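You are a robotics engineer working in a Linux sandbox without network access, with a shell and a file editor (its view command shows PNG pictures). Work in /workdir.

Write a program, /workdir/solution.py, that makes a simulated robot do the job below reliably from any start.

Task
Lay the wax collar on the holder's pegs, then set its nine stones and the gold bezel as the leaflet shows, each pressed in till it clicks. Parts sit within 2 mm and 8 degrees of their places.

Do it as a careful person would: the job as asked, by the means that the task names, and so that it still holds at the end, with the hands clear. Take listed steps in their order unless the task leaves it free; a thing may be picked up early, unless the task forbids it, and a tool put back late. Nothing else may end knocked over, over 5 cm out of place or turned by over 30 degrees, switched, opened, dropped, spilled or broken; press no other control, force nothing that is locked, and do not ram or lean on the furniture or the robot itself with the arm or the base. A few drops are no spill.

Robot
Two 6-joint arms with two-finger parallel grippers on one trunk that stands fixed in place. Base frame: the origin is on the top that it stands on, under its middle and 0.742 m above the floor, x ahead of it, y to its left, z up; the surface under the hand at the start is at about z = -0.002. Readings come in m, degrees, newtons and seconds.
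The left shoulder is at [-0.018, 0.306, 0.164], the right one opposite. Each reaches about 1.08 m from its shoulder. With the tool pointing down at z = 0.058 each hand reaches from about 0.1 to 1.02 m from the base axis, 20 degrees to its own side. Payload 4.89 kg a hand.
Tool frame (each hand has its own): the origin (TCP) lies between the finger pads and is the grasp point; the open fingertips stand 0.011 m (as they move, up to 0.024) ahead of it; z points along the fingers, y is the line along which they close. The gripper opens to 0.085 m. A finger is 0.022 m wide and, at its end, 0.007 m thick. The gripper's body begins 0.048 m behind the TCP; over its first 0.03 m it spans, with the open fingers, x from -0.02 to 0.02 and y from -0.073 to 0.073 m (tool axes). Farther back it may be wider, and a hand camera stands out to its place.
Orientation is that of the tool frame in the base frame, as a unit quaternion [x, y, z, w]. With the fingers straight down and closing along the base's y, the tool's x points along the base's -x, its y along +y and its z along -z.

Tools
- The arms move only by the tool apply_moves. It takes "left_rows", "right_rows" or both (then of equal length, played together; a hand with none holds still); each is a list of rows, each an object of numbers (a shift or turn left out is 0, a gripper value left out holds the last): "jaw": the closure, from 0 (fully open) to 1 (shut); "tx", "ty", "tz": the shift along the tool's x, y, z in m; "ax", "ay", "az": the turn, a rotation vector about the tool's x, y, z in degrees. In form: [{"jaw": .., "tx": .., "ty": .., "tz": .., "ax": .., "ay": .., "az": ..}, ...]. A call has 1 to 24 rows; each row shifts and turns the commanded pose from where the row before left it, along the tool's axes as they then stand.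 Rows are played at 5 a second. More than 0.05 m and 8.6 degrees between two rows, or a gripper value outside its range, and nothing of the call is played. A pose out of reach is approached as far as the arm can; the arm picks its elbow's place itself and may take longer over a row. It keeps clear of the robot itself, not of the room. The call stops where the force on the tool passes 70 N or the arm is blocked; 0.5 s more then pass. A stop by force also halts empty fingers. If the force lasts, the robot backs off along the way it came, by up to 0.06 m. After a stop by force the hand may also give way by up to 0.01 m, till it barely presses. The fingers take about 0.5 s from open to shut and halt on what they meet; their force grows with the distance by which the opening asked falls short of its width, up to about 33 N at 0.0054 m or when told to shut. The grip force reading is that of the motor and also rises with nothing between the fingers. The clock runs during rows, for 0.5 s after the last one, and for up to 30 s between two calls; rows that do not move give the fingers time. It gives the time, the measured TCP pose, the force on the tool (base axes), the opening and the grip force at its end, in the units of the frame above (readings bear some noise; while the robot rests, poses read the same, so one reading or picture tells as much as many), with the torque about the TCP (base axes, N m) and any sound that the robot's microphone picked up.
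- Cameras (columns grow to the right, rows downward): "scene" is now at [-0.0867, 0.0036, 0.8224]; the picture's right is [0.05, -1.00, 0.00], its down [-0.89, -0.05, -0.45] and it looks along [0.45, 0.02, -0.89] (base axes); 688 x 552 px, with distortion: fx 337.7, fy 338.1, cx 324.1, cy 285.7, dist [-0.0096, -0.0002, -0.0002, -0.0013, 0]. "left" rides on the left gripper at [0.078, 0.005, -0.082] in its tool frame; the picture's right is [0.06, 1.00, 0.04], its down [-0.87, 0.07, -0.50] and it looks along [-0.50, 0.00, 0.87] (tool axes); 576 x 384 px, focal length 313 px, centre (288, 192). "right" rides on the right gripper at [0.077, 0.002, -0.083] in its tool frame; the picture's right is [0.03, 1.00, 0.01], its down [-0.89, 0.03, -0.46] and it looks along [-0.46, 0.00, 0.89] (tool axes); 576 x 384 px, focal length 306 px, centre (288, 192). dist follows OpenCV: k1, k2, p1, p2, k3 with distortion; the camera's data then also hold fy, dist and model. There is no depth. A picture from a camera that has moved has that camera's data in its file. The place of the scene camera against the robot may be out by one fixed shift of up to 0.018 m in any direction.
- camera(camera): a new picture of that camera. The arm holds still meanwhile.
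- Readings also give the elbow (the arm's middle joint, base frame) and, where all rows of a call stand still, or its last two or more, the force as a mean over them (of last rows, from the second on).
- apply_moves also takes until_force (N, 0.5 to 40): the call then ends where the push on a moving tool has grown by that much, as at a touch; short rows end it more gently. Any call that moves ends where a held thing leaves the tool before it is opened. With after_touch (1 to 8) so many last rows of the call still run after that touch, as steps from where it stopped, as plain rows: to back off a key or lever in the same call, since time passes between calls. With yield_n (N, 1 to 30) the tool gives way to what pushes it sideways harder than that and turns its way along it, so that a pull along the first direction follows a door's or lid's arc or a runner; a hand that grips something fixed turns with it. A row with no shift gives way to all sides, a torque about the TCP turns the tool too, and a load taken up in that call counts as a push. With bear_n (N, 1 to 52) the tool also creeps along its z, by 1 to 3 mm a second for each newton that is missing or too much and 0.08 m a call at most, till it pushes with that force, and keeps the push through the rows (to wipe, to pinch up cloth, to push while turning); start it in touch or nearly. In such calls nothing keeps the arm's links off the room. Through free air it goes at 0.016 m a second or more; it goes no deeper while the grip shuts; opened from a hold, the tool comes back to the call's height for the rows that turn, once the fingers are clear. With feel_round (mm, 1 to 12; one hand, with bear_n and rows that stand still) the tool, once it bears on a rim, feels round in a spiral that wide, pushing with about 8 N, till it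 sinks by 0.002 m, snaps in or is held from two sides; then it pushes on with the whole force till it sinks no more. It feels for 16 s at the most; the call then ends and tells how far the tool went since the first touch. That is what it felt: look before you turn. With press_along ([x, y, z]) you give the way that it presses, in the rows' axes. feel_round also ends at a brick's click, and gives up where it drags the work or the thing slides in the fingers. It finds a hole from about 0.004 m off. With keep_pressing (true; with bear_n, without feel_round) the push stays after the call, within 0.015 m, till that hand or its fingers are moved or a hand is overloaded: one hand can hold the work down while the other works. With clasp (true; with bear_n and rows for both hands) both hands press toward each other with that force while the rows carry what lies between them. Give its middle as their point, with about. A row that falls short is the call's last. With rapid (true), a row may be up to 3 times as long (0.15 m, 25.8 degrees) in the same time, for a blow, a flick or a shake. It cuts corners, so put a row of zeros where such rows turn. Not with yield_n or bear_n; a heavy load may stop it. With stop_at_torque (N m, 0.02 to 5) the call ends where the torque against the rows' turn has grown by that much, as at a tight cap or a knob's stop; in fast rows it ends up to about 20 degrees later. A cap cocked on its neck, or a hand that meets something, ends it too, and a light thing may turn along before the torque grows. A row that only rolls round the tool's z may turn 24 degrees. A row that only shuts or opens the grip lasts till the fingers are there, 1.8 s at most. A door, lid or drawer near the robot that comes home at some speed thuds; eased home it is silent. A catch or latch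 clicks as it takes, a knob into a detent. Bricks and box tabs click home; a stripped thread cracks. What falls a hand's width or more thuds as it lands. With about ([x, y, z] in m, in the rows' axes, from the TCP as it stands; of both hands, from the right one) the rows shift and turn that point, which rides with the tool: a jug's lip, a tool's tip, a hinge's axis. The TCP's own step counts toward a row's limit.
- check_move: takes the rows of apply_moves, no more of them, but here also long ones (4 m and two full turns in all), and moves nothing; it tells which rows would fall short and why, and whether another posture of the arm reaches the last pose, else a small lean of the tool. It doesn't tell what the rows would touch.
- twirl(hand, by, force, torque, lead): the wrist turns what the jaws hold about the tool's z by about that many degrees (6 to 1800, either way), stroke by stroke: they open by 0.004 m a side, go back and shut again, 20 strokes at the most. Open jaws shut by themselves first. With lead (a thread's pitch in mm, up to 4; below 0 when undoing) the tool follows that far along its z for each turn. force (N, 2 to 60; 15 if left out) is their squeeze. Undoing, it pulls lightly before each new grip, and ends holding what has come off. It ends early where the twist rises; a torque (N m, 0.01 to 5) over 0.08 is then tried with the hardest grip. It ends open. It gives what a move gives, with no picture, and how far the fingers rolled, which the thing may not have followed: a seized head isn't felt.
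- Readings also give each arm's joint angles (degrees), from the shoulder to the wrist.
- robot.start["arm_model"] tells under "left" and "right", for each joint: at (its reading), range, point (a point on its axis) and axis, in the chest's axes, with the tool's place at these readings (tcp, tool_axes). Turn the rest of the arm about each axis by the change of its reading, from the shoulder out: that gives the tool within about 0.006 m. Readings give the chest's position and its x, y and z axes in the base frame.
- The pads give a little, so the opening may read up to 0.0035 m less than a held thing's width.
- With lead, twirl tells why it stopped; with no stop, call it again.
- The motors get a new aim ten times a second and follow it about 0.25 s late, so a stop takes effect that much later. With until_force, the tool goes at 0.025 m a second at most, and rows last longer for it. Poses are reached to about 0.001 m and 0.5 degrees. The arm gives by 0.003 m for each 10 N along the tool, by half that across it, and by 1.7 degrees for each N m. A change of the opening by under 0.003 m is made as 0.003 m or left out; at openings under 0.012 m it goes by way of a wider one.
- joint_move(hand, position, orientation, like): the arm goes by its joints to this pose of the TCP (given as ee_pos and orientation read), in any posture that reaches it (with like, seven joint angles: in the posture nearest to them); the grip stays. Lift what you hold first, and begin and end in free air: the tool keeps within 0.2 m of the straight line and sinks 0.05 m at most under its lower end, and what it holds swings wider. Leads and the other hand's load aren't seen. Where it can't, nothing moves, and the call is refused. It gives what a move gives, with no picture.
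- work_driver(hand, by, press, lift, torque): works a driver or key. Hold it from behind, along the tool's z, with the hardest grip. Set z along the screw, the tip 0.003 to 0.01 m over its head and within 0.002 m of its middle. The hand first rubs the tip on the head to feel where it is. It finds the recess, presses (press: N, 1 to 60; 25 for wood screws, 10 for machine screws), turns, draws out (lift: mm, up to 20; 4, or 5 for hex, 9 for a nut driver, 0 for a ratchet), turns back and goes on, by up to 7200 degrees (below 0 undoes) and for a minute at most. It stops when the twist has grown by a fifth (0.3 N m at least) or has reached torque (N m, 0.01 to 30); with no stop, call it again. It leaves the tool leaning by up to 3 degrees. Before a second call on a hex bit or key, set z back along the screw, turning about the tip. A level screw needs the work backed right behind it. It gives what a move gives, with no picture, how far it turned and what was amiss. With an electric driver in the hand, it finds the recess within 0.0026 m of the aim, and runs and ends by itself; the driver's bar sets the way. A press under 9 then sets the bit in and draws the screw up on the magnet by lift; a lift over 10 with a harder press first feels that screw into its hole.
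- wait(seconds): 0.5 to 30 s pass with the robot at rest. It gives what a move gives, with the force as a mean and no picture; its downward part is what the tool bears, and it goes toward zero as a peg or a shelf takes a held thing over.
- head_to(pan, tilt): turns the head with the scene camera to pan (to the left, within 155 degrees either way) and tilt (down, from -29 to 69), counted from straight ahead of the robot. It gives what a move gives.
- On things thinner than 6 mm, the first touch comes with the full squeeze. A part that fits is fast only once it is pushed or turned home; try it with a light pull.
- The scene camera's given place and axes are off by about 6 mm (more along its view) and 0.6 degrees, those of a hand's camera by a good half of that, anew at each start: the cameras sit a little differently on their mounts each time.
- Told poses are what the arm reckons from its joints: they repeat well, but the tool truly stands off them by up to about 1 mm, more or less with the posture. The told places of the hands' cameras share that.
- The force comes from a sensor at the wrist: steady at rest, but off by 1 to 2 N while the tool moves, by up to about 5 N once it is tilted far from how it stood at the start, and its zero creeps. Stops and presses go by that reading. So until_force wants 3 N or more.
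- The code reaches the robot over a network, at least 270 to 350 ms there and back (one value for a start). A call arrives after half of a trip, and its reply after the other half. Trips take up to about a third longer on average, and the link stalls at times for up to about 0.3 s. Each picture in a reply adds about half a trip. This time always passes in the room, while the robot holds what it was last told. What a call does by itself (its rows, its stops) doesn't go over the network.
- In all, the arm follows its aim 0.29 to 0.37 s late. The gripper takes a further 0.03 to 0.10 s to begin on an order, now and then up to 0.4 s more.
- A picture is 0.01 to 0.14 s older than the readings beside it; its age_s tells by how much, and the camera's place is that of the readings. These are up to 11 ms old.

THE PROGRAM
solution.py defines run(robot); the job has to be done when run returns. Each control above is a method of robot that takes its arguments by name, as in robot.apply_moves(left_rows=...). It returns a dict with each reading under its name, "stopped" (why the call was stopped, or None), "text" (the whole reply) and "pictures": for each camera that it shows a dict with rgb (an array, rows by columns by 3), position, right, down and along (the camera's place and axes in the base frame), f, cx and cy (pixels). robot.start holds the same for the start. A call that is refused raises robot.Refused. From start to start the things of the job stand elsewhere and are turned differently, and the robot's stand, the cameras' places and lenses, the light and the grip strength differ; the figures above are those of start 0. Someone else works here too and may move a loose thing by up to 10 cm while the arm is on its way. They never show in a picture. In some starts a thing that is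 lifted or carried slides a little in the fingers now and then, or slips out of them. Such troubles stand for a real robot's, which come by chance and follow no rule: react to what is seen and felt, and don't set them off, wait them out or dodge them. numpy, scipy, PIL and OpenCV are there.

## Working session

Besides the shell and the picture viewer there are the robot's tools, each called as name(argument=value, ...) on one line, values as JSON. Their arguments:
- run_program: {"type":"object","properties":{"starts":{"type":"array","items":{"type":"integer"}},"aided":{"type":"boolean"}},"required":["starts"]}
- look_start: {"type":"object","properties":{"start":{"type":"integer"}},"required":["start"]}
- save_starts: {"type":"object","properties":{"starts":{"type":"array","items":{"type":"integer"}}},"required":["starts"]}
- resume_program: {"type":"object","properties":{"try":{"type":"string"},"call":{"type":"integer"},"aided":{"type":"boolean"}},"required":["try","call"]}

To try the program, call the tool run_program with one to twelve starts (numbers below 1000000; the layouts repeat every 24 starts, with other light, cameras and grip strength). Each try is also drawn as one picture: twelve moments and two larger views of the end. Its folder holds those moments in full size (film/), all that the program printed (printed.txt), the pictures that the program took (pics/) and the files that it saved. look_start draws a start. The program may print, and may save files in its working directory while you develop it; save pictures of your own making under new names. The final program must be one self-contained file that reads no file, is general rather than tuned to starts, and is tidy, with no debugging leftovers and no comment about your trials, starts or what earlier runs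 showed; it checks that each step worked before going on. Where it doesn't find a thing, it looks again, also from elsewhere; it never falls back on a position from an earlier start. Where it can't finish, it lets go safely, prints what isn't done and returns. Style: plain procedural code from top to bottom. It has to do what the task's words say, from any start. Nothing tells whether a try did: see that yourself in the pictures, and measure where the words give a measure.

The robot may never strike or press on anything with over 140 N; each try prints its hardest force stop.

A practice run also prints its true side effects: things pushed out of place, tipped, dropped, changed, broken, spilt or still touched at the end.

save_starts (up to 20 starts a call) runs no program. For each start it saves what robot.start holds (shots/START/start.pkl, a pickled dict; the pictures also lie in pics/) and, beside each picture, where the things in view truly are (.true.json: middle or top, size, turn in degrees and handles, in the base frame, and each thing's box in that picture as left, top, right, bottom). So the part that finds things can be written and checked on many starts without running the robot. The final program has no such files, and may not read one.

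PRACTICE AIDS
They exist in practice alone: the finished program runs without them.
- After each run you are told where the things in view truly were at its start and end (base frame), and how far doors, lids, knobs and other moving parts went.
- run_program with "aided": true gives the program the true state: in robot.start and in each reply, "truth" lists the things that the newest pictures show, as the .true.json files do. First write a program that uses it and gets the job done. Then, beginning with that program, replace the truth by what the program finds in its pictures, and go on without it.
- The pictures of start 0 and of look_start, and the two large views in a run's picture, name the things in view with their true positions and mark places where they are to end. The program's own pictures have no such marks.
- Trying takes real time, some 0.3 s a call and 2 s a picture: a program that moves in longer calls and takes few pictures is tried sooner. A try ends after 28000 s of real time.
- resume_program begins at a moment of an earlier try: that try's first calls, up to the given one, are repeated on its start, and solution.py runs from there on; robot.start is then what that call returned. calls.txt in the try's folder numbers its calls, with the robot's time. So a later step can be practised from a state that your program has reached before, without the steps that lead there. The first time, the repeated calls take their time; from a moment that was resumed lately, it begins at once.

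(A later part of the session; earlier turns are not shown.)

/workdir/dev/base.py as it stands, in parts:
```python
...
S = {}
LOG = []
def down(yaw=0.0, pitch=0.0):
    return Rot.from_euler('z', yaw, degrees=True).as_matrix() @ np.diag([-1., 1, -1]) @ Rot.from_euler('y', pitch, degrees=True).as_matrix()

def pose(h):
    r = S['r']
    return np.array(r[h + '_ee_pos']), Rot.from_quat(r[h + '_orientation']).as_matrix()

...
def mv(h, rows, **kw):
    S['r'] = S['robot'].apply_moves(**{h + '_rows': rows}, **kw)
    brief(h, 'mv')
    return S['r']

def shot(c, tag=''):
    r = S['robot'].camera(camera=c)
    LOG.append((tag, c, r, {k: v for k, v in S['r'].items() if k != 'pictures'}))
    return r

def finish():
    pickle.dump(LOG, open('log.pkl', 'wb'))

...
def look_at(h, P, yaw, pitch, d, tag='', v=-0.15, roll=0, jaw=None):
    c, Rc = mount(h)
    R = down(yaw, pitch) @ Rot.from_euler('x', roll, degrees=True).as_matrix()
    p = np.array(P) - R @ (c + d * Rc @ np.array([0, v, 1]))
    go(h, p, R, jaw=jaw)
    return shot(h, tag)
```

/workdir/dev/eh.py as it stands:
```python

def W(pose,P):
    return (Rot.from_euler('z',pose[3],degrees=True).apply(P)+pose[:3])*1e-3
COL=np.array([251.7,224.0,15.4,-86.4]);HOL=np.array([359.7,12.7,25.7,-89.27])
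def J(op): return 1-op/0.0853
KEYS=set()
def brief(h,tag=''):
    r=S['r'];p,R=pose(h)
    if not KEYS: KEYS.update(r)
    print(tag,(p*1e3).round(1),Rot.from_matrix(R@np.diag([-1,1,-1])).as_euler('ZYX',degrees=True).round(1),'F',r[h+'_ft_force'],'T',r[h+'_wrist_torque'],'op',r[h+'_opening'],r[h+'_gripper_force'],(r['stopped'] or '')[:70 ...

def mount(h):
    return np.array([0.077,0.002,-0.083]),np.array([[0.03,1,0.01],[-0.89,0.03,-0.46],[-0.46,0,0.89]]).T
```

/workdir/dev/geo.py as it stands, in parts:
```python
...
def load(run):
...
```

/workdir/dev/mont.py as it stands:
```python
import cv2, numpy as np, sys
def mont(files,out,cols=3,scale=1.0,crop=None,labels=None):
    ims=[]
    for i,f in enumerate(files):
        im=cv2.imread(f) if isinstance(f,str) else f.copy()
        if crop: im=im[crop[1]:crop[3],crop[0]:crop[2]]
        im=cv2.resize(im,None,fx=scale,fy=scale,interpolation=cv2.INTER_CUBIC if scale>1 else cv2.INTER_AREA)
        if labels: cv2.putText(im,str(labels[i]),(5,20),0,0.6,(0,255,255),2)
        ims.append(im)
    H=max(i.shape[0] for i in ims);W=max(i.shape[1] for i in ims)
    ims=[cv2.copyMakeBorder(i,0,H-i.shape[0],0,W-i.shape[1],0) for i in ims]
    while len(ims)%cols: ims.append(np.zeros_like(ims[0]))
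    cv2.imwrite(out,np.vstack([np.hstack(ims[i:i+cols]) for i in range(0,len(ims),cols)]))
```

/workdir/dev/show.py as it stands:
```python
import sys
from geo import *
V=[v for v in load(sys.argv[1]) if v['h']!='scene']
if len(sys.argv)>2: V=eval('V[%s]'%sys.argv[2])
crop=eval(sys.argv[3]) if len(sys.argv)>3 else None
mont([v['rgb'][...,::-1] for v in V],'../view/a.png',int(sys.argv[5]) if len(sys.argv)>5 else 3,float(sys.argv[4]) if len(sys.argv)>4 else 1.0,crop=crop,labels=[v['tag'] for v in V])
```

```bash
cd /workdir && cat >> dev/eh.py <<'EOF'
AIM={}
def go(h,p,R,jaw=None,step=0.045,turn=8.0,**kw):
    m,M=pose(h);p=np.array(p,float)
    p0,R0=AIM.get(h,(m,M))
    if np.linalg.norm(S['r'][h+'_ft_force'])<2.5:
        p0=np.clip(p0,m-.0007,m+.0007);R0=M@Rot.from_rotvec(np.clip(Rot.from_matrix(M.T@R0).as_rotvec(),-.006,.006)).as_matrix()
    rv = Rot.from_matrix(R0.T @ R).as_rotvec()
    n = int(max(1, np.ceil(np.linalg.norm(p - p0) / step), np.ceil(np.degrees(np.linalg.norm(rv)) / turn)))
    rows = []
    for i in range(n):
        t = (R0 @ Rot.from_rotvec(rv * i / n).as_matrix()).T @ (p - p0) / n
        rows.append(dict(zip(('tx','ty','tz','ax','ay','az'),map(float,np.r_[t,np.degrees(rv) / n]))))
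        if jaw is not None: rows[-1]['jaw'] = jaw
    for i in range(0, len(rows), 24):
        S['r'] = S['robot'].apply_moves(**{h + '_rows': rows[i:i + 24]}, **kw)
        if S['r']['stopped']: break
    AIM[h]=(p,R)
    if S['r']['stopped']: AIM[h]=(np.r_[p[:2],pose(h)[0][2]],R)
    brief(h,'go %s'%(p*1e3).round(1))
    return S['r']
def truth(n):
    print([(t['centre'],t['yaw'],t['tilt'],t['foot_top_z']) for t in LOG[-1][2]['truth'] if t['name'].startswith(n)])
EOF
cat > dev/e4.py <<'EOF'
def run(robot):
    S['robot']=robot;h='right';S['r']=robot.wait(seconds=.5);brief(h)
    mv(h,[dict(jaw=J(.0415))]);shot(h,'open')
    mv(h,[dict(jaw=J(.0373))]);shot(h,'shut')
    g=W(COL,[0,-88.5,0]);R=down(COL[3]+180,0)
    go(h,g+[0,0,0.07],R,step=0.01);shot(h,'lift');truth('wax')
    g=W(HOL,[0,-88.1,4]);R=down(HOL[3]+180,0)
    go(h,g+[0,0,0.06],R,step=0.02)
    go(h,g+[0,0,0.035],R,step=0.02);shot(h,'over');truth('wax')
    for z in(31,29,27,25,22,19.5):
        if go(h,g+[0,0,z/1e3],R,step=0.001,until_force=3)['stopped']: break
    shot(h,'down');truth('wax')
    mv(h,[dict(jaw=J(.05))])
    go(h,g+[0,0,0.06],R);shot(h,'up');truth('wax')
    look_at(h,W(HOL,[0,-50,0]),0,15,.22,'look',v=-.25,jaw=0)
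    finish()
EOF
cat dev/base.py dev/eh.py dev/e4.py > solution.py
```

```text
(no output)
```

resume_program(try="009_start0", call=9, aided=true)

```text
start 0: the program ran to its end; ended at 44 s after 22 calls; force stops 0; side effects: none; picture: runs/015_start0/film.png
truly, at the start (base frame, m): wax collar model middle [0.194, 0.22, 0.015], turned -87.0 degrees; large oval stone middle [0.338, -0.301, 0.01], turned 32.0 degrees; square stone middle [0.198, -0.231, 0.003], turned -154.0 degrees; square stone middle [0.449, -0.284, 0.003], turned -54.0 degrees; small oval stone middle [0.209, -0.11, 0.003], turned 107.0 degrees; small oval stone middle [0.128, -0.207, 0.003], turned -35.0 degrees; round stone middle [0.421, -0.243, 0.003], turned -153.0 degrees; small round stone middle [0.429, -0.12, 0.003], turned -3.0 degrees; beaded bezel middle [0.564, -0.302, 0.002], turned 96.0 degrees; leaflet middle [0.527, 0.138, 0.13], turned -97.0 degrees; shellac jar middle [0.619, -0.39, 0.049], turned -99.0 degrees; stone sorting board middle [0.318, -0.275, 0.001], turned -84.0 degrees
truly, at the end (base frame, m): wax collar model middle [0.302, 0.011, 0.029], turned -89.0 degrees; large oval stone middle [0.338, -0.301, 0.01], turned 32.0 degrees; square stone middle [0.198, -0.231, 0.003], turned -154.0 degrees; square stone middle [0.449, -0.284, 0.003], turned -54.0 degrees; small oval stone middle [0.209, -0.11, 0.003], turned 107.0 degrees; small oval stone middle [0.128, -0.207, 0.003], turned -35.0 degrees; round stone middle [0.178, -0.296, 0.003], turned 28.0 degrees; round stone middle [0.421, -0.243, 0.003], turned -153.0 degrees; small round stone middle [0.429, -0.12, 0.003], turned -3.0 degrees; beaded bezel middle [0.564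, -0.302, 0.002], turned 96.0 degrees; leaflet middle [0.527, 0.138, 0.13], turned -97.0 degrees; model rest middle [0.191, 0.224, 0.005], turned -101.0 degrees; stone sorting board middle [0.318, -0.275, 0.001], turned -84.0 degrees
 [163.9 219.   35.2] [93.8 -0.3  0.4] F [0.6, -0.7, 0.1] T [0.09, 0.1, 0.01] op 0.0519 0.0  {} 
mv [163.8 219.   35.1] [93.8 -0.3  0.4] F [0.4, -0.3, 0.1] T [0.04, 0.07, 0.02] op 0.0412 0.0  {} 
mv [163.8 219.   35.1] [93.8 -0.3  0.4] F [0.4, -0.5, 0.3] T [0.05, 0.07, 0.02] op 0.0379 2.0  {} 
go [163.4 218.4  85.4] [163.  217.7  85.3] [93.3  0.1 -0.2] F [-0.3, -0.6, -0.4] T [0.09, -0.03, 0.0] op 0.0379 1.6  {} 
[([0.194, 0.219, 0.066], -87.0, 1, [0.061, 0.07])]
go [271.6  11.6  89.7] [270.9  10.   91.3] [90.5 -0.1 -0.2] F [-0.2, 0.5, 0.0] T [-0.09, 0.0, 0.01] op 0.0379 2.0  {} 
go [271.6  11.6  64.7] [270.7  11.2  65.1] [90.5  0.  -0.2] F [0.1, 0.2, -0.3] T [-0.03, 0.03, 0.02] op 0.0379 1.9  {} 
[([0.301, 0.011, 0.045], -90.0, 1, [0.041, 0.05])]
go [271.6  11.6  60.7] [270.6  11.2  61. ] [90.5  0.  -0.2] F [0.1, -0.4, 0.3] T [0.04, 0.04, 0.01] op 0.0379 2.4  {} 
go [271.6  11.6  58.7] [270.7  11.2  58.9] [90.5  0.  -0.2] F [0.4, -0.2, 0.7] T [0.02, 0.07, 0.01] op 0.0379 2.2  {} 
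go [271.6  11.6  56.7] [270.8  11.2  57.2] [90.5  0.  -0.3] F [0.4, -0.2, 0.3] T [0.03, 0.08, 0.01] op 0.0379 3.0  {} 
go [271.6  11.6  54.7] [271.1  11.5  55. ] [90.5  0.  -0.3] F [0.1, -0.2, 0.7] T [0.03, -0.03, 0.03] op 0.0379 2.4  {} 
go [271.6  11.6  51.7] [271.2  11.4  51.4] [90.5  0.  -0.2] F [0.3, -0.7, 0.3] T [0.09, 0.05, 0.01] op 0.0379 2.3  {} 
go [271.6  11.6  49.2] [271.6  11.3  49.3] [90.5  0.  -0.2] F [0.7, -0.3, 0.6] T [0.03, 0.08, 0.02] op 0.0379 2.4  {} 
[([0.302, 0.011, 0.03], -89.0, 1, [0.025, 0.035])]
mv [271.6  11.3  49.2] [90.5  0.  -0.2] F [0.3, -0.2, 0.7] T [0.01, 0.06, 0.01] op 0.05 0.0  {} 
go [271.6  11.6  89.7] [270.8  10.8  89.6] [90.5 -0.1 -0.2] F [0.2, 0.5, -0.3] T [-0.08, 0.03, -0.01] op 0.05 0.1  {} 
[([0.302, 0.011, 0.029], -89.0, 0, [0.026, 0.033])]
go [369.4  11.7 152.7] [368.9  11.2 152.7] [-0.1 14.7 -0.1] F [0.2, -0.7, -0.1] T [0.11, 0.06, -0.03] op 0.0848 0.0  {}
```

```bash
cd /workdir/dev && python show.py 015_start0 : "(0,0,450,300)" 1 4; tail -4 ../runs/015_start0/calls.txt
```

```text
28 39.6 s apply_moves
29 39.9 s camera
30 43.4 s apply_moves
31 43.8 s camera
```

View /workdir/view/a.png

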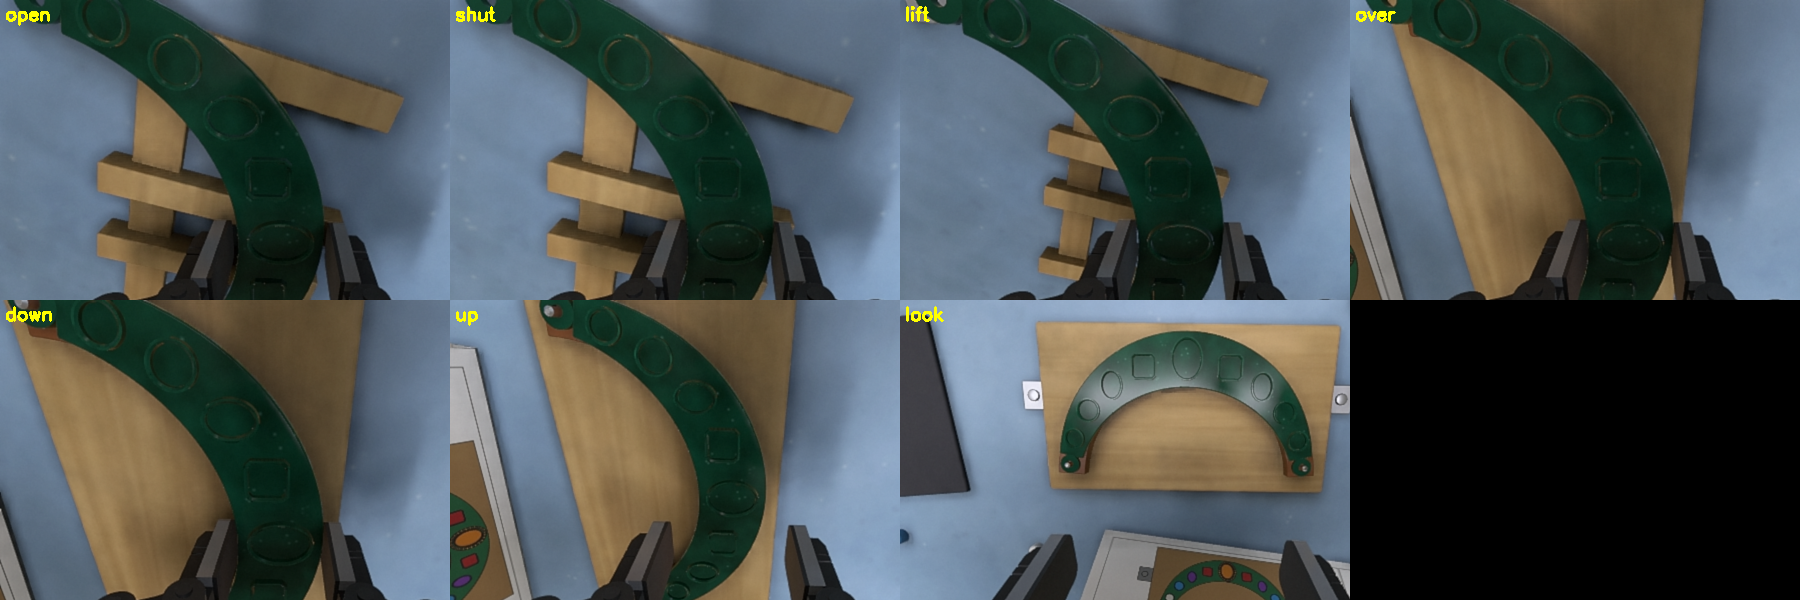

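```bash
cd /workdir && cat >> dev/eh.py <<'EOF'
def brief(h,tag=''):
    r=S['r'];p,R=pose(h)
    extra=[l[:110] for l in r['text'].split('\n') if not l.startswith(('left','right','chest','clock','head'))]
    print(tag,(p*1e3).round(1),Rot.from_matrix(R@np.diag([-1,1,-1])).as_euler('ZYX',degrees=True).round(1),'F',r[h+'_ft_force'],'op',r[h+'_opening'],r[h+'_gripper_force'],*extra)
def pick(h,p,yaw,w,lift=3.5):
    R=down(yaw);p=np.array(p)+[0,0,.0238+lift/1e3]
    go(h,p+[0,0,.06],R,jaw=J(w+.016));go(h,p+[0,0,.012],R,step=.02)
    go(h,p,R,step=.003);shot(h,'at')
    mv(h,[dict(jaw=1)]);shot(h,'shut')
    go(h,p+[0,0,.06],R,step=.02)
EOF
cat > dev/e4.py <<'EOF'
def run(robot):
    S['robot']=robot;h='right';S['r']=robot.wait(seconds=.5);brief(h)
    pick(h,[.3385,-.301,.0043],32,.018)
    g=W(HOL,[0,-88.8,4])+[0,0,.0273];R=down(HOL[3]+90)
    go(h,g+[0,0,.03],R,step=.03);go(h,g+[0,0,.008],R,step=.005);shot(h,'over');truth('large')
    go(h,g+[0,0,-.003],R,step=.001,until_force=4);shot(h,'touch');truth('large')
    for i in range(8):
        r=mv(h,[dict(tz=.001),{},{}])
    shot(h,'pressed');truth('large')
    mv(h,[dict(tz=-.007)]);mv(h,[dict(jaw=J(.026))])
    go(h,g+[0,0,.03],R);shot(h,'up');truth('large');truth('wax')
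    finish()
EOF
cat dev/base.py dev/eh.py dev/e4.py > solution.py
```

```text
(no output)
```

resume_program(try="015_start0", call=30, aided=true)

```text
start 0: the program ran to its end; ended at 81 s after 26 calls; force stops 0; side effects: none; picture: runs/016_start0/film.png
truly, at the start (base frame, m): wax collar model middle [0.194, 0.22, 0.015], turned -87.0 degrees; large oval stone middle [0.338, -0.301, 0.01], turned 32.0 degrees; square stone middle [0.198, -0.231, 0.003], turned -154.0 degrees; square stone middle [0.449, -0.284, 0.003], turned -54.0 degrees; small oval stone middle [0.209, -0.11, 0.003], turned 107.0 degrees; small oval stone middle [0.128, -0.207, 0.003], turned -35.0 degrees; round stone middle [0.421, -0.243, 0.003], turned -153.0 degrees; small round stone middle [0.429, -0.12, 0.003], turned -3.0 degrees; beaded bezel middle [0.564, -0.302, 0.002], turned 96.0 degrees; leaflet middle [0.527, 0.138, 0.13], turned -97.0 degrees; shellac jar middle [0.619, -0.39, 0.049], turned -99.0 degrees; stone sorting board middle [0.318, -0.275, 0.001], turned -84.0 degrees
truly, at the end (base frame, m): wax collar model middle [0.302, 0.012, 0.029], turned -89.0 degrees; large oval stone middle [0.271, 0.012, 0.038], turned 1.0 degrees; square stone middle [0.198, -0.231, 0.003], turned -154.0 degrees; square stone middle [0.449, -0.284, 0.003], turned -54.0 degrees; small oval stone middle [0.209, -0.11, 0.003], turned 107.0 degrees; small oval stone middle [0.128, -0.207, 0.003], turned -35.0 degrees; round stone middle [0.178, -0.296, 0.003], turned 28.0 degrees; round stone middle [0.421, -0.243, 0.003], turned -153.0 degrees; small round stone middle [0.429, -0.12, 0.003], turned -3.0 degrees; beaded bezel middle [0.564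, -0.302, 0.002], turned 96.0 degrees; model rest middle [0.191, 0.224, 0.005], turned -101.0 degrees; leaflet middle [0.527, 0.138, 0.13], turned -97.0 degrees; stone sorting board middle [0.318, -0.275, 0.001], turned -84.0 degrees
 [368.8  11.3 152.6] [-0.  14.7 -0.1] F [0.2, -0.8, -0.2] op 0.0848 0.0
go [ 338.5 -301.    91.6] [ 336.4 -300.4   91.4] [31.8 -0.2  0.3] F [0.3, -0.3, 0.1] op 0.034 0.0
go [ 338.5 -301.    43.6] [ 337.7 -300.1   44. ] [31.7  0.   0.3] F [0.0, -0.4, 0.4] op 0.034 0.1
go [ 338.5 -301.    31.6] [ 338.1 -300.2   32. ] [31.7  0.   0.3] F [0.4, -0.1, 0.8] op 0.034 0.0
mv [ 338.1 -300.2   32.1] [31.7 -0.   0.1] F [0.1, -0.2, 0.6] op 0.0244 32.6
go [ 338.5 -301.    91.6] [ 338.  -300.6   91.8] [31.7 -0.   0.1] F [-0.1, -0.1, -0.3] op 0.0244 32.4
go [270.9  11.6  87. ] [271.6  12.4  87.6] [ 0.6  0.2 -0.1] F [-0.2, -0.4, 0.1] op 0.0244 32.5
go [270.9  11.6  65. ] [271.8  11.9  65.9] [ 0.6  0.2 -0.1] F [0.4, -0.3, 0.1] op 0.0244 32.9
[([0.271, 0.012, 0.044], 1.0, 0, [0.038, 0.049])]
go [270.9  11.6  54. ] [271.9  11.8  60.6] [ 0.6  0.2 -0.1] F [0.0, -0.6, 0.7] op 0.0244 32.6 stopped in row 9 (right hand): the force on the tool changed by as much as was asked; the commanded pose now l
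[([0.271, 0.012, 0.038], 1.0, 0, [0.033, 0.044])]
mv [272.   11.9  60.6] [0.6 0.1 0. ] F [-0.1, -0.8, 2.9] op 0.0244 32.3
mv [272.1  12.   60.6] [0.6 0.1 0. ] F [-0.7, -1.6, 5.9] op 0.0244 33.1
mv [272.1  12.   60.6] [0.7 0.1 0.1] F [-1.3, -2.7, 8.6] op 0.0244 32.6
mv [272.1  12.   60.6] [0.7 0.1 0.1] F [-1.9, -3.3, 11.1] op 0.0244 32.8
mv [272.1  12.1  60.6] [0.6 0.1 0.1] F [0.8, -3.8, 13.2] op 0.0244 32.6
mv [272.1  12.1  60.5] [0.7 0.1 0. ] F [-3.0, -4.5, 16.4] op 0.0244 32.2
mv [272.1  12.2  60.5] [0.7 0.  0. ] F [-0.3, -3.9, 17.4] op 0.0244 32.9
mv [272.1  12.2  60.5] [ 0.6  0.1 -0.1] F [-4.0, -5.0, 21.5] op 0.0244 32.6
[([0.271, 0.012, 0.038], 1.0, 0, [0.033, 0.044])]
mv [271.6  12.2  60.5] [ 0.6  0.1 -0.1] F [0.0, -0.4, 2.5] op 0.0244 33.2
mv [271.7  12.3  59.1] [ 0.6  0.2 -0.1] F [0.1, -0.5, -0.1] op 0.0256 0.1
go [270.9  11.6  87. ] [271.6  12.2  86.6] [ 0.6  0.2 -0.1] F [-0.2, -0.3, -0.6] op 0.0256 0.0
[([0.271, 0.012, 0.038], 1.0, 0, [0.033, 0.044])]
[([0.302, 0.012, 0.029], -89.0, 0, [0.026, 0.033])]
```

```bash
cd /workdir/dev && python show.py 016_start0 : "(190,170,370,310)" 2 5; cat ../runs/016_start0/calls.txt | tail -28 | tr '\n' ';'
```

```text
29 39.9 s camera;30 43.4 s apply_moves;31 44.7 s wait;32 47.3 s apply_moves;33 48.8 s apply_moves;34 50.8 s apply_moves;35 51.1 s camera;36 52.7 s apply_moves;37 53.0 s camera;38 54.9 s apply_moves;39 58.0 s apply_moves;40 60.0 s apply_moves;41 60.3 s camera;42 63.0 s apply_moves;43 63.3 s camera;44 65.0 s apply_moves;45 66.6 s apply_moves;46 68.2 s apply_moves;47 69.7 s apply_moves;48 71.2 s apply_moves;49 72.8 s apply_moves;50 74.4 s apply_moves;51 76.0 s apply_moves;52 76.3 s camera;53 77.6 s apply_moves;54 79.4 s apply_moves;55 80.5 s apply_moves;56 80.8 s camera;
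```

View /workdir/view/a.png

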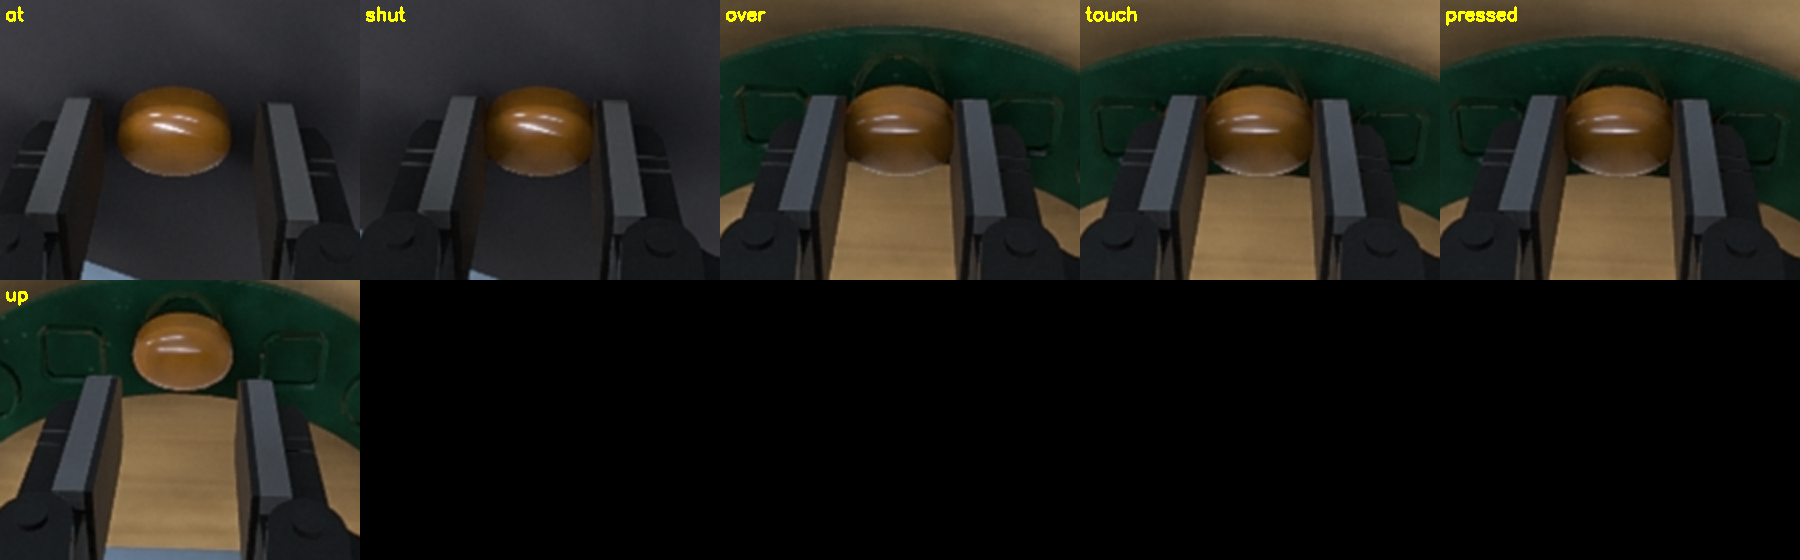

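```bash
cd /workdir && cat >> dev/eh.py <<'EOF'
def go(h,p,R,jaw=None,step=0.045,turn=8.0,quiet=False,**kw):
    m,M=pose(h);p=np.array(p,float)
    p0,R0=AIM.get(h,(m,M))
    rv = Rot.from_matrix(R0.T @ R).as_rotvec()
    n = int(max(1, np.ceil(np.linalg.norm(p - p0) / step), np.ceil(np.degrees(np.linalg.norm(rv)) / turn)))
    rows = []
    for i in range(n):
        t = (R0 @ Rot.from_rotvec(rv * i / n).as_matrix()).T @ (p - p0) / n
        rows.append(dict(zip(('tx','ty','tz','ax','ay','az'),map(float,np.r_[t,np.degrees(rv) / n]))))
        if jaw is not None: rows[-1]['jaw'] = jaw
    rows+=[{},{}]
    for i in range(0, len(rows), 24):
        S['r'] = S['robot'].apply_moves(**{h + '_rows': rows[i:i + 24]}, **kw)
        if S['r']['stopped']: break
    AIM[h]=(p,R);m,M=pose(h)
    if S['r']['stopped']: AIM[h]=(np.r_[p[:2],m[2]],R)
    elif np.linalg.norm(S['r'][h+'_ft_force'])<1.5:
        d=Rot.from_matrix(M.T@R).as_rotvec()
        AIM[h]=(m+np.clip(.6*(p-m),-.0003,.0003),M@Rot.from_rotvec(np.clip(.8*d,-.004,.004)).as_matrix())
    if not quiet: brief(h,'go %s'%(p*1e3).round(1))
    return S['r']
EOF
cat > dev/e4.py <<'EOF'
def run(robot):
    S['robot']=robot;h='right';S['r']=robot.wait(seconds=.5);brief(h)
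    g=W(HOL,[0,-88.5,4])+[0,0,.0273];R=down(HOL[3]+180)
    go(h,g+[0,0,.03],R,step=.03);go(h,g+[0,0,.015],R,step=.005);go(h,g+[0,0,.008],R,step=.005);shot(h,'over');truth('large')
    go(h,g+[0,0,-.003],R,step=.001,until_force=4);shot(h,'touch');truth('large')
    for i in range(8):
        r=mv(h,[dict(tz=.001),{},{}])
    shot(h,'pressed');truth('large')
    mv(h,[dict(tz=-.007)]);mv(h,[dict(jaw=J(.03))])
    go(h,g+[0,0,.03],R);shot(h,'up');truth('large');truth('wax')
    finish()
EOF
cat dev/base.py dev/eh.py dev/e4.py > solution.py
```

```text
(no output)
```

resume_program(try="016_start0", call=38, aided=true)

```text
start 0: the program ran to its end; ended at 85 s after 20 calls; force stops 0; side effects: none; picture: runs/017_start0/film.png
truly, at the start (base frame, m): wax collar model middle [0.194, 0.22, 0.015], turned -87.0 degrees; large oval stone middle [0.338, -0.301, 0.01], turned 32.0 degrees; square stone middle [0.198, -0.231, 0.003], turned -154.0 degrees; square stone middle [0.449, -0.284, 0.003], turned -54.0 degrees; small oval stone middle [0.209, -0.11, 0.003], turned 107.0 degrees; small oval stone middle [0.128, -0.207, 0.003], turned -35.0 degrees; round stone middle [0.421, -0.243, 0.003], turned -153.0 degrees; small round stone middle [0.429, -0.12, 0.003], turned -3.0 degrees; beaded bezel middle [0.564, -0.302, 0.002], turned 96.0 degrees; leaflet middle [0.527, 0.138, 0.13], turned -97.0 degrees; shellac jar middle [0.619, -0.39, 0.049], turned -99.0 degrees; stone sorting board middle [0.318, -0.275, 0.001], turned -84.0 degrees
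truly, at the end (base frame, m): wax collar model middle [0.303, 0.011, 0.029], turned -89.0 degrees; large oval stone middle [0.271, 0.011, 0.036], turned 91.0 degrees; square stone middle [0.198, -0.231, 0.003], turned -154.0 degrees; square stone middle [0.449, -0.284, 0.003], turned -54.0 degrees; small oval stone middle [0.209, -0.11, 0.003], turned 107.0 degrees; small oval stone middle [0.128, -0.207, 0.003], turned -35.0 degrees; round stone middle [0.178, -0.296, 0.003], turned 28.0 degrees; round stone middle [0.421, -0.243, 0.003], turned -153.0 degrees; small round stone middle [0.152, -0.044, 0.003], turned 163.0 degrees; small round stone middle [0.429, -0.12, 0.003], turned -3.0 degrees; beaded bezel middle [0.564, -0.302, 0.002], turned 96.0 degrees; model rest middle [0.191, 0.224, 0.005], turned -101.0 degrees; leaflet middle [0.527, 0.138, 0.13], turned -97.0 degrees; stone sorting board middle [0.318, -0.275, 0.001], turned -84.0 degrees
 [ 337.9 -300.3   91.5] [31.7 -0.   0.1] F [-0.1, -0.1, -0.3] op 0.0244 32.9
go [271.2  11.6  87. ] [270.2  11.4  87.3] [90.6  0.1  0.2] F [-0.1, -0.4, -0.2] op 0.0244 32.3
go [271.2  11.6  72. ] [271.4  11.3  72.3] [90.6  0.1  0.2] F [0.2, -0.2, -0.2] op 0.0244 33.1
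go [271.2  11.6  65. ] [271.3  11.4  64.7] [90.6  0.1  0.2] F [0.1, -0.8, 0.1] op 0.0244 32.8
[([0.271, 0.011, 0.043], 91.0, 0, [0.037, 0.048])]
go [271.2  11.6  54. ] [271.4  11.4  58.9] [90.6  0.1  0.2] F [0.4, -0.4, 1.1] op 0.0244 32.8 stopped in row 8 (right hand): the force on the tool changed by as much as was asked; the commanded pose now l
[([0.271, 0.011, 0.037], 91.0, 0, [0.031, 0.043])]
mv [271.5  11.5  58.9] [90.6  0.1  0.2] F [0.3, -0.6, 3.2] op 0.0244 32.7
mv [271.7  11.7  58.8] [90.6 -0.   0.2] F [0.2, -0.6, 5.8] op 0.0244 32.8
mv [271.9  11.4  58.8] [90.8 -0.1  0.2] F [-0.8, 0.2, 8.3] op 0.0244 32.9
mv [271.9  11.7  58.8] [90.6 -0.   0.2] F [-1.3, -1.7, 11.4] op 0.0244 33.0
mv [272.   11.7  58.7] [90.8 -0.1  0.2] F [-2.3, -0.4, 13.5] op 0.0244 32.9
mv [272.   11.7  58.7] [90.8 -0.1  0.2] F [-2.9, -0.9, 16.0] op 0.0244 33.0
mv [271.9  11.8  57.9] [90.6 -0.   0.2] F [-2.3, -3.1, 16.5] op 0.0244 32.3 heard: snap
mv [271.9  11.8  57.8] [90.6 -0.1  0.2] F [-3.4, -1.8, 18.8] op 0.0244 32.5
[([0.271, 0.011, 0.036], 91.0, 0, [0.03, 0.042])]
mv [271.6  11.4  57.9] [90.8 -0.1  0.2] F [-1.3, 2.0, 0.7] op 0.0244 33.0
mv [271.5  11.4  57.8] [90.8 -0.1  0.2] F [0.4, -0.3, 0.1] op 0.0295 0.1
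go [271.2  11.6  87. ] [271.4  11.3  86.1] [90.8 -0.1  0.2] F [0.0, -0.3, -0.3] op 0.0295 0.0
[([0.271, 0.011, 0.036], 91.0, 0, [0.03, 0.042])]
[([0.303, 0.011, 0.029], -89.0, 0, [0.026, 0.033])]
```

```bash
cd /workdir && cat > dev/e4.py <<'EOF'
def run(robot):
    S['robot']=robot;h='right';S['r']=robot.wait(seconds=.5)
    g=W(HOL,[0,-88.5,4])+[0,0,.0273]
    for dx,dy,a in [(.5,0,0),(1,0,0),(1.5,0,0),(-.5,0,0),(-1,0,0),(-1.5,0,0),(0,.5,0),(0,1,0),(0,1.5,0),(0,-.5,0),(0,-1,0),(0,-1.5,0),(0,0,4),(0,0,8),(0,0,12),(1.3,1.3,3)]:
        R=down(HOL[3]+180+a);p=g+[dx/1e3,dy/1e3,0]
        go(h,p+[0,0,.012],R,step=.005,quiet=True);go(h,p+[0,0,.005],R,step=.002,quiet=True);p0=pose(h)[0]
        go(h,p+[0,0,-.003],R,step=.001,until_force=7,quiet=True)
        print(dx,dy,a,((p0-g)*1e3).round(1)[:2],((pose(h)[0]-g)*1e3).round(1),S['r'][h+'_ft_force'],S['r'].get('heard'))
    r=mv(h,[{}]*2,bear_n=25,feel_round=3);print(r['text'][:600])
    shot(h,'up');truth('large');truth('wax')
    finish()
EOF
cat dev/base.py dev/eh.py dev/e4.py > solution.py
```

```text
(no output)
```

resume_program(try="017_start0", call=42, aided=true)

```text
start 0: the program ran to its end; ended at 173 s after 51 calls; force stops 0; side effects: collar stone0 is still touched; picture: runs/018_start0/film.png
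truly, at the start (base frame, m): wax collar model middle [0.194, 0.22, 0.015], turned -87.0 degrees; large oval stone middle [0.338, -0.301, 0.01], turned 32.0 degrees; square stone middle [0.198, -0.231, 0.003], turned -154.0 degrees; square stone middle [0.449, -0.284, 0.003], turned -54.0 degrees; small oval stone middle [0.209, -0.11, 0.003], turned 107.0 degrees; small oval stone middle [0.128, -0.207, 0.003], turned -35.0 degrees; round stone middle [0.421, -0.243, 0.003], turned -153.0 degrees; small round stone middle [0.429, -0.12, 0.003], turned -3.0 degrees; beaded bezel middle [0.564, -0.302, 0.002], turned 96.0 degrees; leaflet middle [0.527, 0.138, 0.13], turned -97.0 degrees; shellac jar middle [0.619, -0.39, 0.049], turned -99.0 degrees; stone sorting board middle [0.318, -0.275, 0.001], turned -84.0 degrees
truly, at the end (base frame, m): wax collar model middle [0.302, 0.011, 0.029], turned -89.0 degrees; large oval stone middle [0.271, 0.011, 0.036], turned 92.0 degrees; square stone middle [0.198, -0.231, 0.003], turned -154.0 degrees; square stone middle [0.449, -0.284, 0.003], turned -54.0 degrees; small oval stone middle [0.209, -0.11, 0.003], turned 107.0 degrees; small oval stone middle [0.128, -0.207, 0.003], turned -35.0 degrees; round stone middle [0.178, -0.296, 0.003], turned 28.0 degrees; round stone middle [0.421, -0.243, 0.003], turned -153.0 degrees; small round stone middle [0.152, -0.044, 0.003], turned 163.0 degrees; small round stone middle [0.429, -0.12, 0.003], turned -3.0 degrees; beaded bezel middle [0.564, -0.302, 0.002], turned 96.0 degrees; model rest middle [0.191, 0.224, 0.005], turned -101.0 degrees; leaflet middle [0.527, 0.138, 0.13], turned -97.0 degrees; stone sorting board middle [0.318, -0.275, 0.001], turned -84.0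 degrees
0.5 0 0 [ 0.2 -0.6] [0.6 0.1 2. ] [0.6, 0.3, 1.4] None
1 0 0 [1.4 0.1] [0.9 0.  2.1] [0.0, -0.5, 0.5] None
1.5 0 0 [2.  0.1] [1.  0.2 2.3] [-1.0, 0.3, 0.2] None
-0.5 0 0 [-0.7  0.1] [-0.2  0.3  1.9] [0.1, -0.6, 1.4] None
-1 0 0 [-1.1  0.3] [-0.9  0.6  1.9] [0.5, -0.1, 1.4] None
-1.5 0 0 [-1.3 -0.2] [-0.8  0.2  2. ] [0.1, 0.1, 1.0] None
0 0.5 0 [-0.   0.3] [0.4 0.4 2.1] [0.1, -0.3, 1.6] None
0 1 0 [-0.   0.2] [-0.   1.5  3.2] [-0.2, -0.6, 1.1] None
0 1.5 0 [0.3 1.4] [0.2 1.5 3.2] [0.4, -0.2, 0.7] None
0 -0.5 0 [ 0.2 -0.2] [ 0.8 -0.1  3.4] [-0.1, -0.2, 1.2] None
0 -1 0 [ 0.2 -0.8] [ 0.4 -0.5  3.3] [0.1, 0.1, 1.4] None
0 -1.5 0 [-0.  -1.4] [ 0.1 -0.8  3.5] [0.2, 0.2, 0.7] None
0 0 4 [-0.1 -0.2] [0.1 0.1 3.1] [0.6, -0.5, 0.5] None
0 0 8 [ 0.2 -0.3] [0.3 0.2 3.4] [-0.3, -0.5, 1.1] None
0 0 12 [ 0.3 -0.2] [0.5 0.1 3.7] [0.1, -0.2, 1.3] None
1.3 1.3 3 [1.  0.8] [0.9 0.7 3.5] [-1.1, -1.2, 0.9] None
mv [270.6  10.9  58.2] [92.6 -1.7 -1.3] F [-0.2, -0.1, 1.5] op 0.0244 32.7 the right tool went since the first touch: [-0.0016, -0.0014, -0.0024] heard: snap stopped in row 2 (right hand): it sank and bears again, or is held from two sides; the commanded pose is now t
clock: 172.4
left_ee_pos: [0.3297, 0.0501, 0.5201]
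left_orientation: [0.0, 1.0, 0.0, 0.0]
left_ft_force: [0.0, 0.3, 0.5]
left_mean force: [-0.16, 0.27, 0.44]
left_wrist_torque: [-0.06, -0.01, -0.02]
left_opening: 0.0853
left_gripper_force: 0.0
left_joint angles: [36.9, -1.9, 0.0, 65.6, 63.8, 90.0, 36.9]
left_elbow: [0.045, 0.4232, 0.5889]
right_ee_pos: [0.2706, 0.0109, 0.0582]
right_orientation: [0.723, -0.691, -0.003, -0.018]
right_ft_force: [-0.2, -0.1, 1.5]
right_mean force: [-1.16, -0.34, 8.06]
right_wrist_torque: [0.04, -0.01, 0.0]
right_opening: 0.0244
right_gripper_force: 32.7
right_joi
[([0.271, 0.011, 0.036], 92.0, 0, [0.03, 0.042])]
[([0.302, 0.011, 0.029], -89.0, 0, [0.026, 0.033])]
```

```bash
cd /workdir && cat > dev/e4.py <<'EOF'
def run(robot):
    S['robot']=robot;h='right';S['r']=robot.wait(seconds=.5)
    q=dict(quiet=True)
    def still(rows,**kw):
        S['r']=robot.apply_moves(right_rows=rows,**kw);return S['r']
    for name,p,yaw,w,ph,yaw2 in [('beaded',[.564,-.302],-84,.035,0,0),('square',[.449,-.284],36,.014,20.2,180),('square',[.198,-.231],116,.014,-20.2,180),('small oval',[.209,-.11],107,.016,37.45,180),('round',[.421,-.243],90,.013,53.7,180),('small round',[.429,-.12],90,.011,68.8,180),('small round',[.152,-.044],90,.011,-68.8,180)]:
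        R=down(yaw);lf=.0263 if name=='beaded' else .0276;p=np.r_[p,-.0017+lf]
        go(h,p+[0,0,.07],R,jaw=J(w+.014),**q);go(h,p+[0,0,.012],R,step=.02,**q)
        if np.linalg.norm(pose(h)[0]-p-[0,0,.012])>.003: print('short');go(h,pose(h)[0]+[0,0,.06],R,**q);continue
        go(h,p,R,step=.003,**q);shot(h,'at')
        mv(h,[dict(jaw=1)]);z0=pose(h)[0][2]+.0017
        go(h,p+[0,0,.07],R,step=.02,**q)
        g=W(HOL,[88.5*np.sin(np.radians(ph)),-88.5*np.cos(np.radians(ph)),4])+[0,0,z0];R=down(HOL[3]+yaw2)
        go(h,g+[0,0,.035],R,step=.03,**q);go(h,g+[0,0,.016],R,step=.005,**q);shot(h,'over')
        go(h,g+[0,0,-.003],R,step=.001,until_force=5,**q);shot(h,'touch');print(name,'touch',((pose(h)[0]-g)*1e3).round(1))
        if pose(h)[0][2]-g[2]>.0027:
            r=mv(h,[{}]*2,bear_n=9,feel_round=3);AIM.clear();print(((pose(h)[0]-g)*1e3).round(1))
        F=[]
        for i in range(12):
            if S['r'].get('heard'): break
            r=still([dict(tz=.001),{}]);F.append(r['right_ft_force'][2])
        print(F[-2:],S['r'].get('heard'),((pose(h)[0]-g)*1e3).round(1))
        still([dict(tz=-.001*len(F))]);still([dict(jaw=J(w+.005))]);AIM.clear()
        go(h,g+[0,0,.035],R,**q);shot(h,'up');truth(name)
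    look_at(h,W(HOL,[0,-50,0]),0,5,.17,'look',v=-.25,jaw=0)
    finish()
EOF
cat dev/base.py dev/eh.py dev/e4.py > solution.py;tail -2 runs/017_start0/calls.txt
```

```text
57 84.1 s apply_moves
58 84.4 s camera
```

resume_program(try="017_start0", call=57, aided=true)

```text
start 0: the program ran to its end; ended at 305 s after 130 calls; force stops 0; side effects: none; picture: runs/019_start0/film.png
truly, at the start (base frame, m): wax collar model middle [0.194, 0.22, 0.015], turned -87.0 degrees; large oval stone middle [0.338, -0.301, 0.01], turned 32.0 degrees; square stone middle [0.198, -0.231, 0.003], turned -154.0 degrees; square stone middle [0.449, -0.284, 0.003], turned -54.0 degrees; small oval stone middle [0.209, -0.11, 0.003], turned 107.0 degrees; small oval stone middle [0.128, -0.207, 0.003], turned -35.0 degrees; round stone middle [0.421, -0.243, 0.003], turned -153.0 degrees; small round stone middle [0.429, -0.12, 0.003], turned -3.0 degrees; beaded bezel middle [0.564, -0.302, 0.002], turned 96.0 degrees; leaflet middle [0.527, 0.138, 0.13], turned -97.0 degrees; shellac jar middle [0.619, -0.39, 0.049], turned -99.0 degrees; stone sorting board middle [0.318, -0.275, 0.001], turned -84.0 degrees
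truly, at the end (base frame, m): wax collar model middle [0.302, 0.012, 0.029], turned -89.0 degrees; large oval stone middle [0.271, 0.011, 0.036], turned 91.0 degrees; square stone middle [0.198, -0.231, 0.003], turned -154.0 degrees; square stone middle [0.277, -0.019, 0.035], turned 1.0 degrees; small oval stone middle [0.289, -0.042, 0.035], turned 91.0 degrees; small oval stone middle [0.128, -0.207, 0.003], turned -35.0 degrees; round stone middle [0.178, -0.296, 0.003], turned 28.0 degrees; round stone middle [0.307, -0.059, 0.035], turned -153.0 degrees; small round stone middle [0.325, 0.094, 0.035], turned 163.0 degrees; small round stone middle [0.327, -0.07, 0.035], turned -2.0 degrees; beaded bezel middle [0.271, 0.011, 0.034], turned 91.0 degrees; leaflet middle [0.527, 0.138, 0.13], turned -97.0 degrees; model rest middle [0.191, 0.224, 0.005], turned -101.0 degrees; stone sorting board middle [0.318, -0.275, 0.001], turned -84.0 degrees
mv [ 564.  -302.2   25.3] [-84.    0.1   0.1] F [0.3, -0.9, 0.7] op 0.0349 32.9
beaded touch [0.7 0.1 1.6]
[19.3, 19.9] snap [ 0.4 -0.1  0.2]
[([0.271, 0.012, 0.034], 91.0, 0, [0.03, 0.037])]
mv [ 449.  -284.3   25.8] [35.9 -0.4  0. ] F [-0.3, -0.6, 0.3] op 0.014 33.0
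square touch [-0.1 -0.1  1.3]
[14.2, 15.2] snap [0.2 0.1 0.1]
[([0.198, -0.231, 0.003], -154.0, 0, [-0.002, 0.009]), ([0.277, -0.018, 0.035], 1.0, 0, [0.03, 0.04])]
short
mv [ 209.3 -110.4   26.1] [107.   0.   0.] F [0.1, -0.8, 0.5] op 0.0164 32.6
small oval touch [ 0.5 -0.2  2.7]
[14.3, 12.2] snap [0.1 0.2 1.4]
[([0.29, -0.042, 0.035], 91.0, 0, [0.03, 0.04]), ([0.128, -0.207, 0.003], -35.0, 0, [-0.002, 0.009])]
mv [ 420.9 -243.2   25.7] [89.9 -0.3  0. ] F [-0.4, -0.4, 0.9] op 0.0127 33.2
round touch [-0.1  0.5  1.6]
[16.4, 17.0] snap [-0.4  0.6  0. ]
[([0.308, -0.059, 0.035], -153.0, 0, [0.03, 0.04])]
mv [ 429.2 -120.5   25.9] [89.8 -0.4  0.1] F [-0.1, -0.4, 0.8] op 0.0108 32.8
small round touch [-0.3  0.5  1.7]
[11.4, 11.0] snap [-0.5  0.5  0.3]
[([0.152, -0.044, 0.003], 163.0, 0, [-0.002, 0.009]), ([0.327, -0.07, 0.035], -2.0, 0, [0.03, 0.04])]
mv [152.1 -44.1  25.5] [89.8 -0.2 -0.1] F [-0.1, -0.4, 0.7] op 0.0112 32.9
small round touch [0.4 0.7 3.1]
mv [325.1  93.9  57.3] [90.9 -0.3 -0. ] F [0.4, 0.1, 0.9] op 0.0112 33.0 the right tool went since the first touch: [-0.0021, -0.0015, -0.0028] heard: snap stopped in row 2 (right hand): it sank and bears again, or is held from two sides; the commanded pose is now t
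[-1.5 -0.9  0.4]
[] snap [-1.5 -0.9  0.4]
[([0.325, 0.094, 0.035], 163.0, 0, [0.03, 0.04]), ([0.327, -0.07, 0.035], -2.0, 0, [0.03, 0.04])]
go [353.8  11.3 110. ] [354.3  11.4 109.7] [ 0.1  4.9 -0.1] F [0.1, 0.5, 0.5] op 0.0853 0.0
```

```bash
cd /workdir/dev && python show.py 019_start0 :-1 "(200,160,360,300)" 1.5 8; head -8 ../runs/019_start0/printed.txt
```

```text
mv [ 564.  -302.2   25.3] [-84.    0.1   0.1] F [0.3, -0.9, 0.7] op 0.0349 32.9
beaded touch [0.7 0.1 1.6]
[19.3, 19.9] snap [ 0.4 -0.1  0.2]
[([0.271, 0.012, 0.034], 91.0, 0, [0.03, 0.037])]
mv [ 449.  -284.3   25.8] [35.9 -0.4  0. ] F [-0.3, -0.6, 0.3] op 0.014 33.0
square touch [-0.1 -0.1  1.3]
[14.2, 15.2] snap [0.2 0.1 0.1]
[([0.198, -0.231, 0.003], -154.0, 0, [-0.002, 0.009]), ([0.277, -0.018, 0.035], 1.0, 0, [0.03, 0.04])]
```

View /workdir/view/a.png

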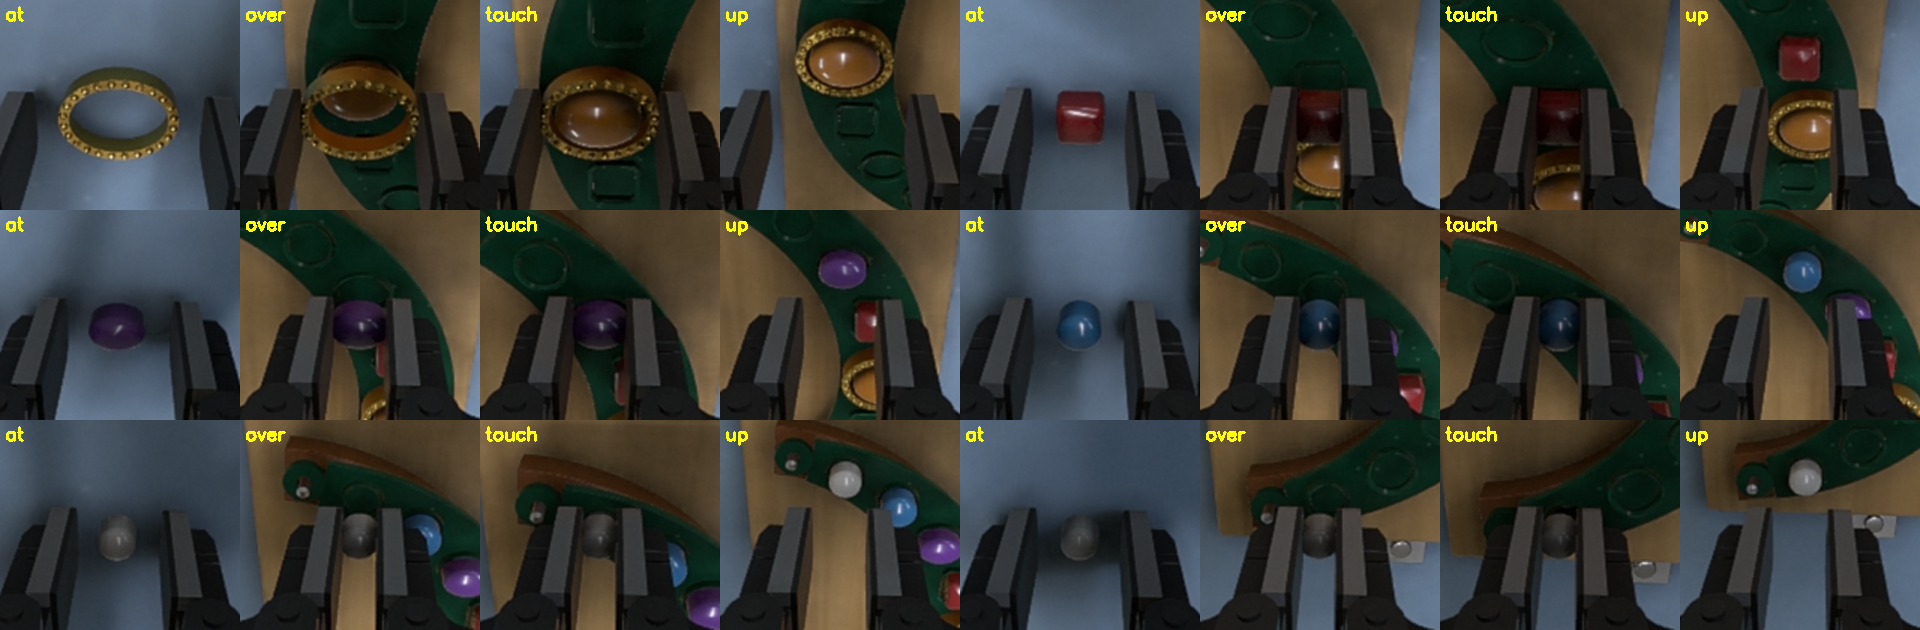

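```bash
cd /workdir/dev && cat > sv.py <<'EOF'
from geo import *
import json,glob
np.set_printoptions(suppress=True,linewidth=200)
def runname(s): return f'006_start{s}' if s<12 else f'007_start{s}'
def truths(s):
    T={}
    for tag,c,r,st in pickle.load(open(f'../runs/{runname(s)}/log.pkl','rb')):
        for t in r.get('truth',[]): T[t['name']+str(t['centre'])]=t
    return list(T.values())
if __name__=='__main__':
    ims=[]
    for s in range(24):
        V=load(runname(s))
        if s<2: print([(v['h'],v.get('tp')) for v in V])
        ims.append(V[0 if s%2 else 4]['rgb'][...,::-1])
    mont(ims,'../view/a.png',5,.68,labels=list(range(24)))
EOF
python sv.py
```

```text
[('left', array([0.36  , 0.1497, 0.2507])), ('left', array([0.2808, 0.151 , 0.2504])), ('left', array([0.3603, 0.3991, 0.2504])), ('left', array([0.4199, 0.4502, 0.2695])), ('right', array([ 0.3582, -0.1499,  0.2506])), ('right', array([ 0.2805, -0.1506,  0.2503])), ('right', array([ 0.3596, -0.3997,  0.2489])), ('right', array([ 0.4204, -0.4503,  0.2706])), ('scene', None)]
[('left', array([0.359 , 0.1505, 0.2505])), ('left', array([0.2806, 0.1494, 0.2502])), ('left', array([0.3607, 0.4001, 0.2487])), ('left', array([0.4198, 0.4506, 0.2694])), ('right', array([ 0.3595, -0.1509,  0.2501])), ('right', array([ 0.2804, -0.1499,  0.2509])), ('right', array([ 0.3597, -0.3998,  0.2493])), ('right', array([ 0.4209, -0.4497,  0.2703])), ('scene', None)]
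```

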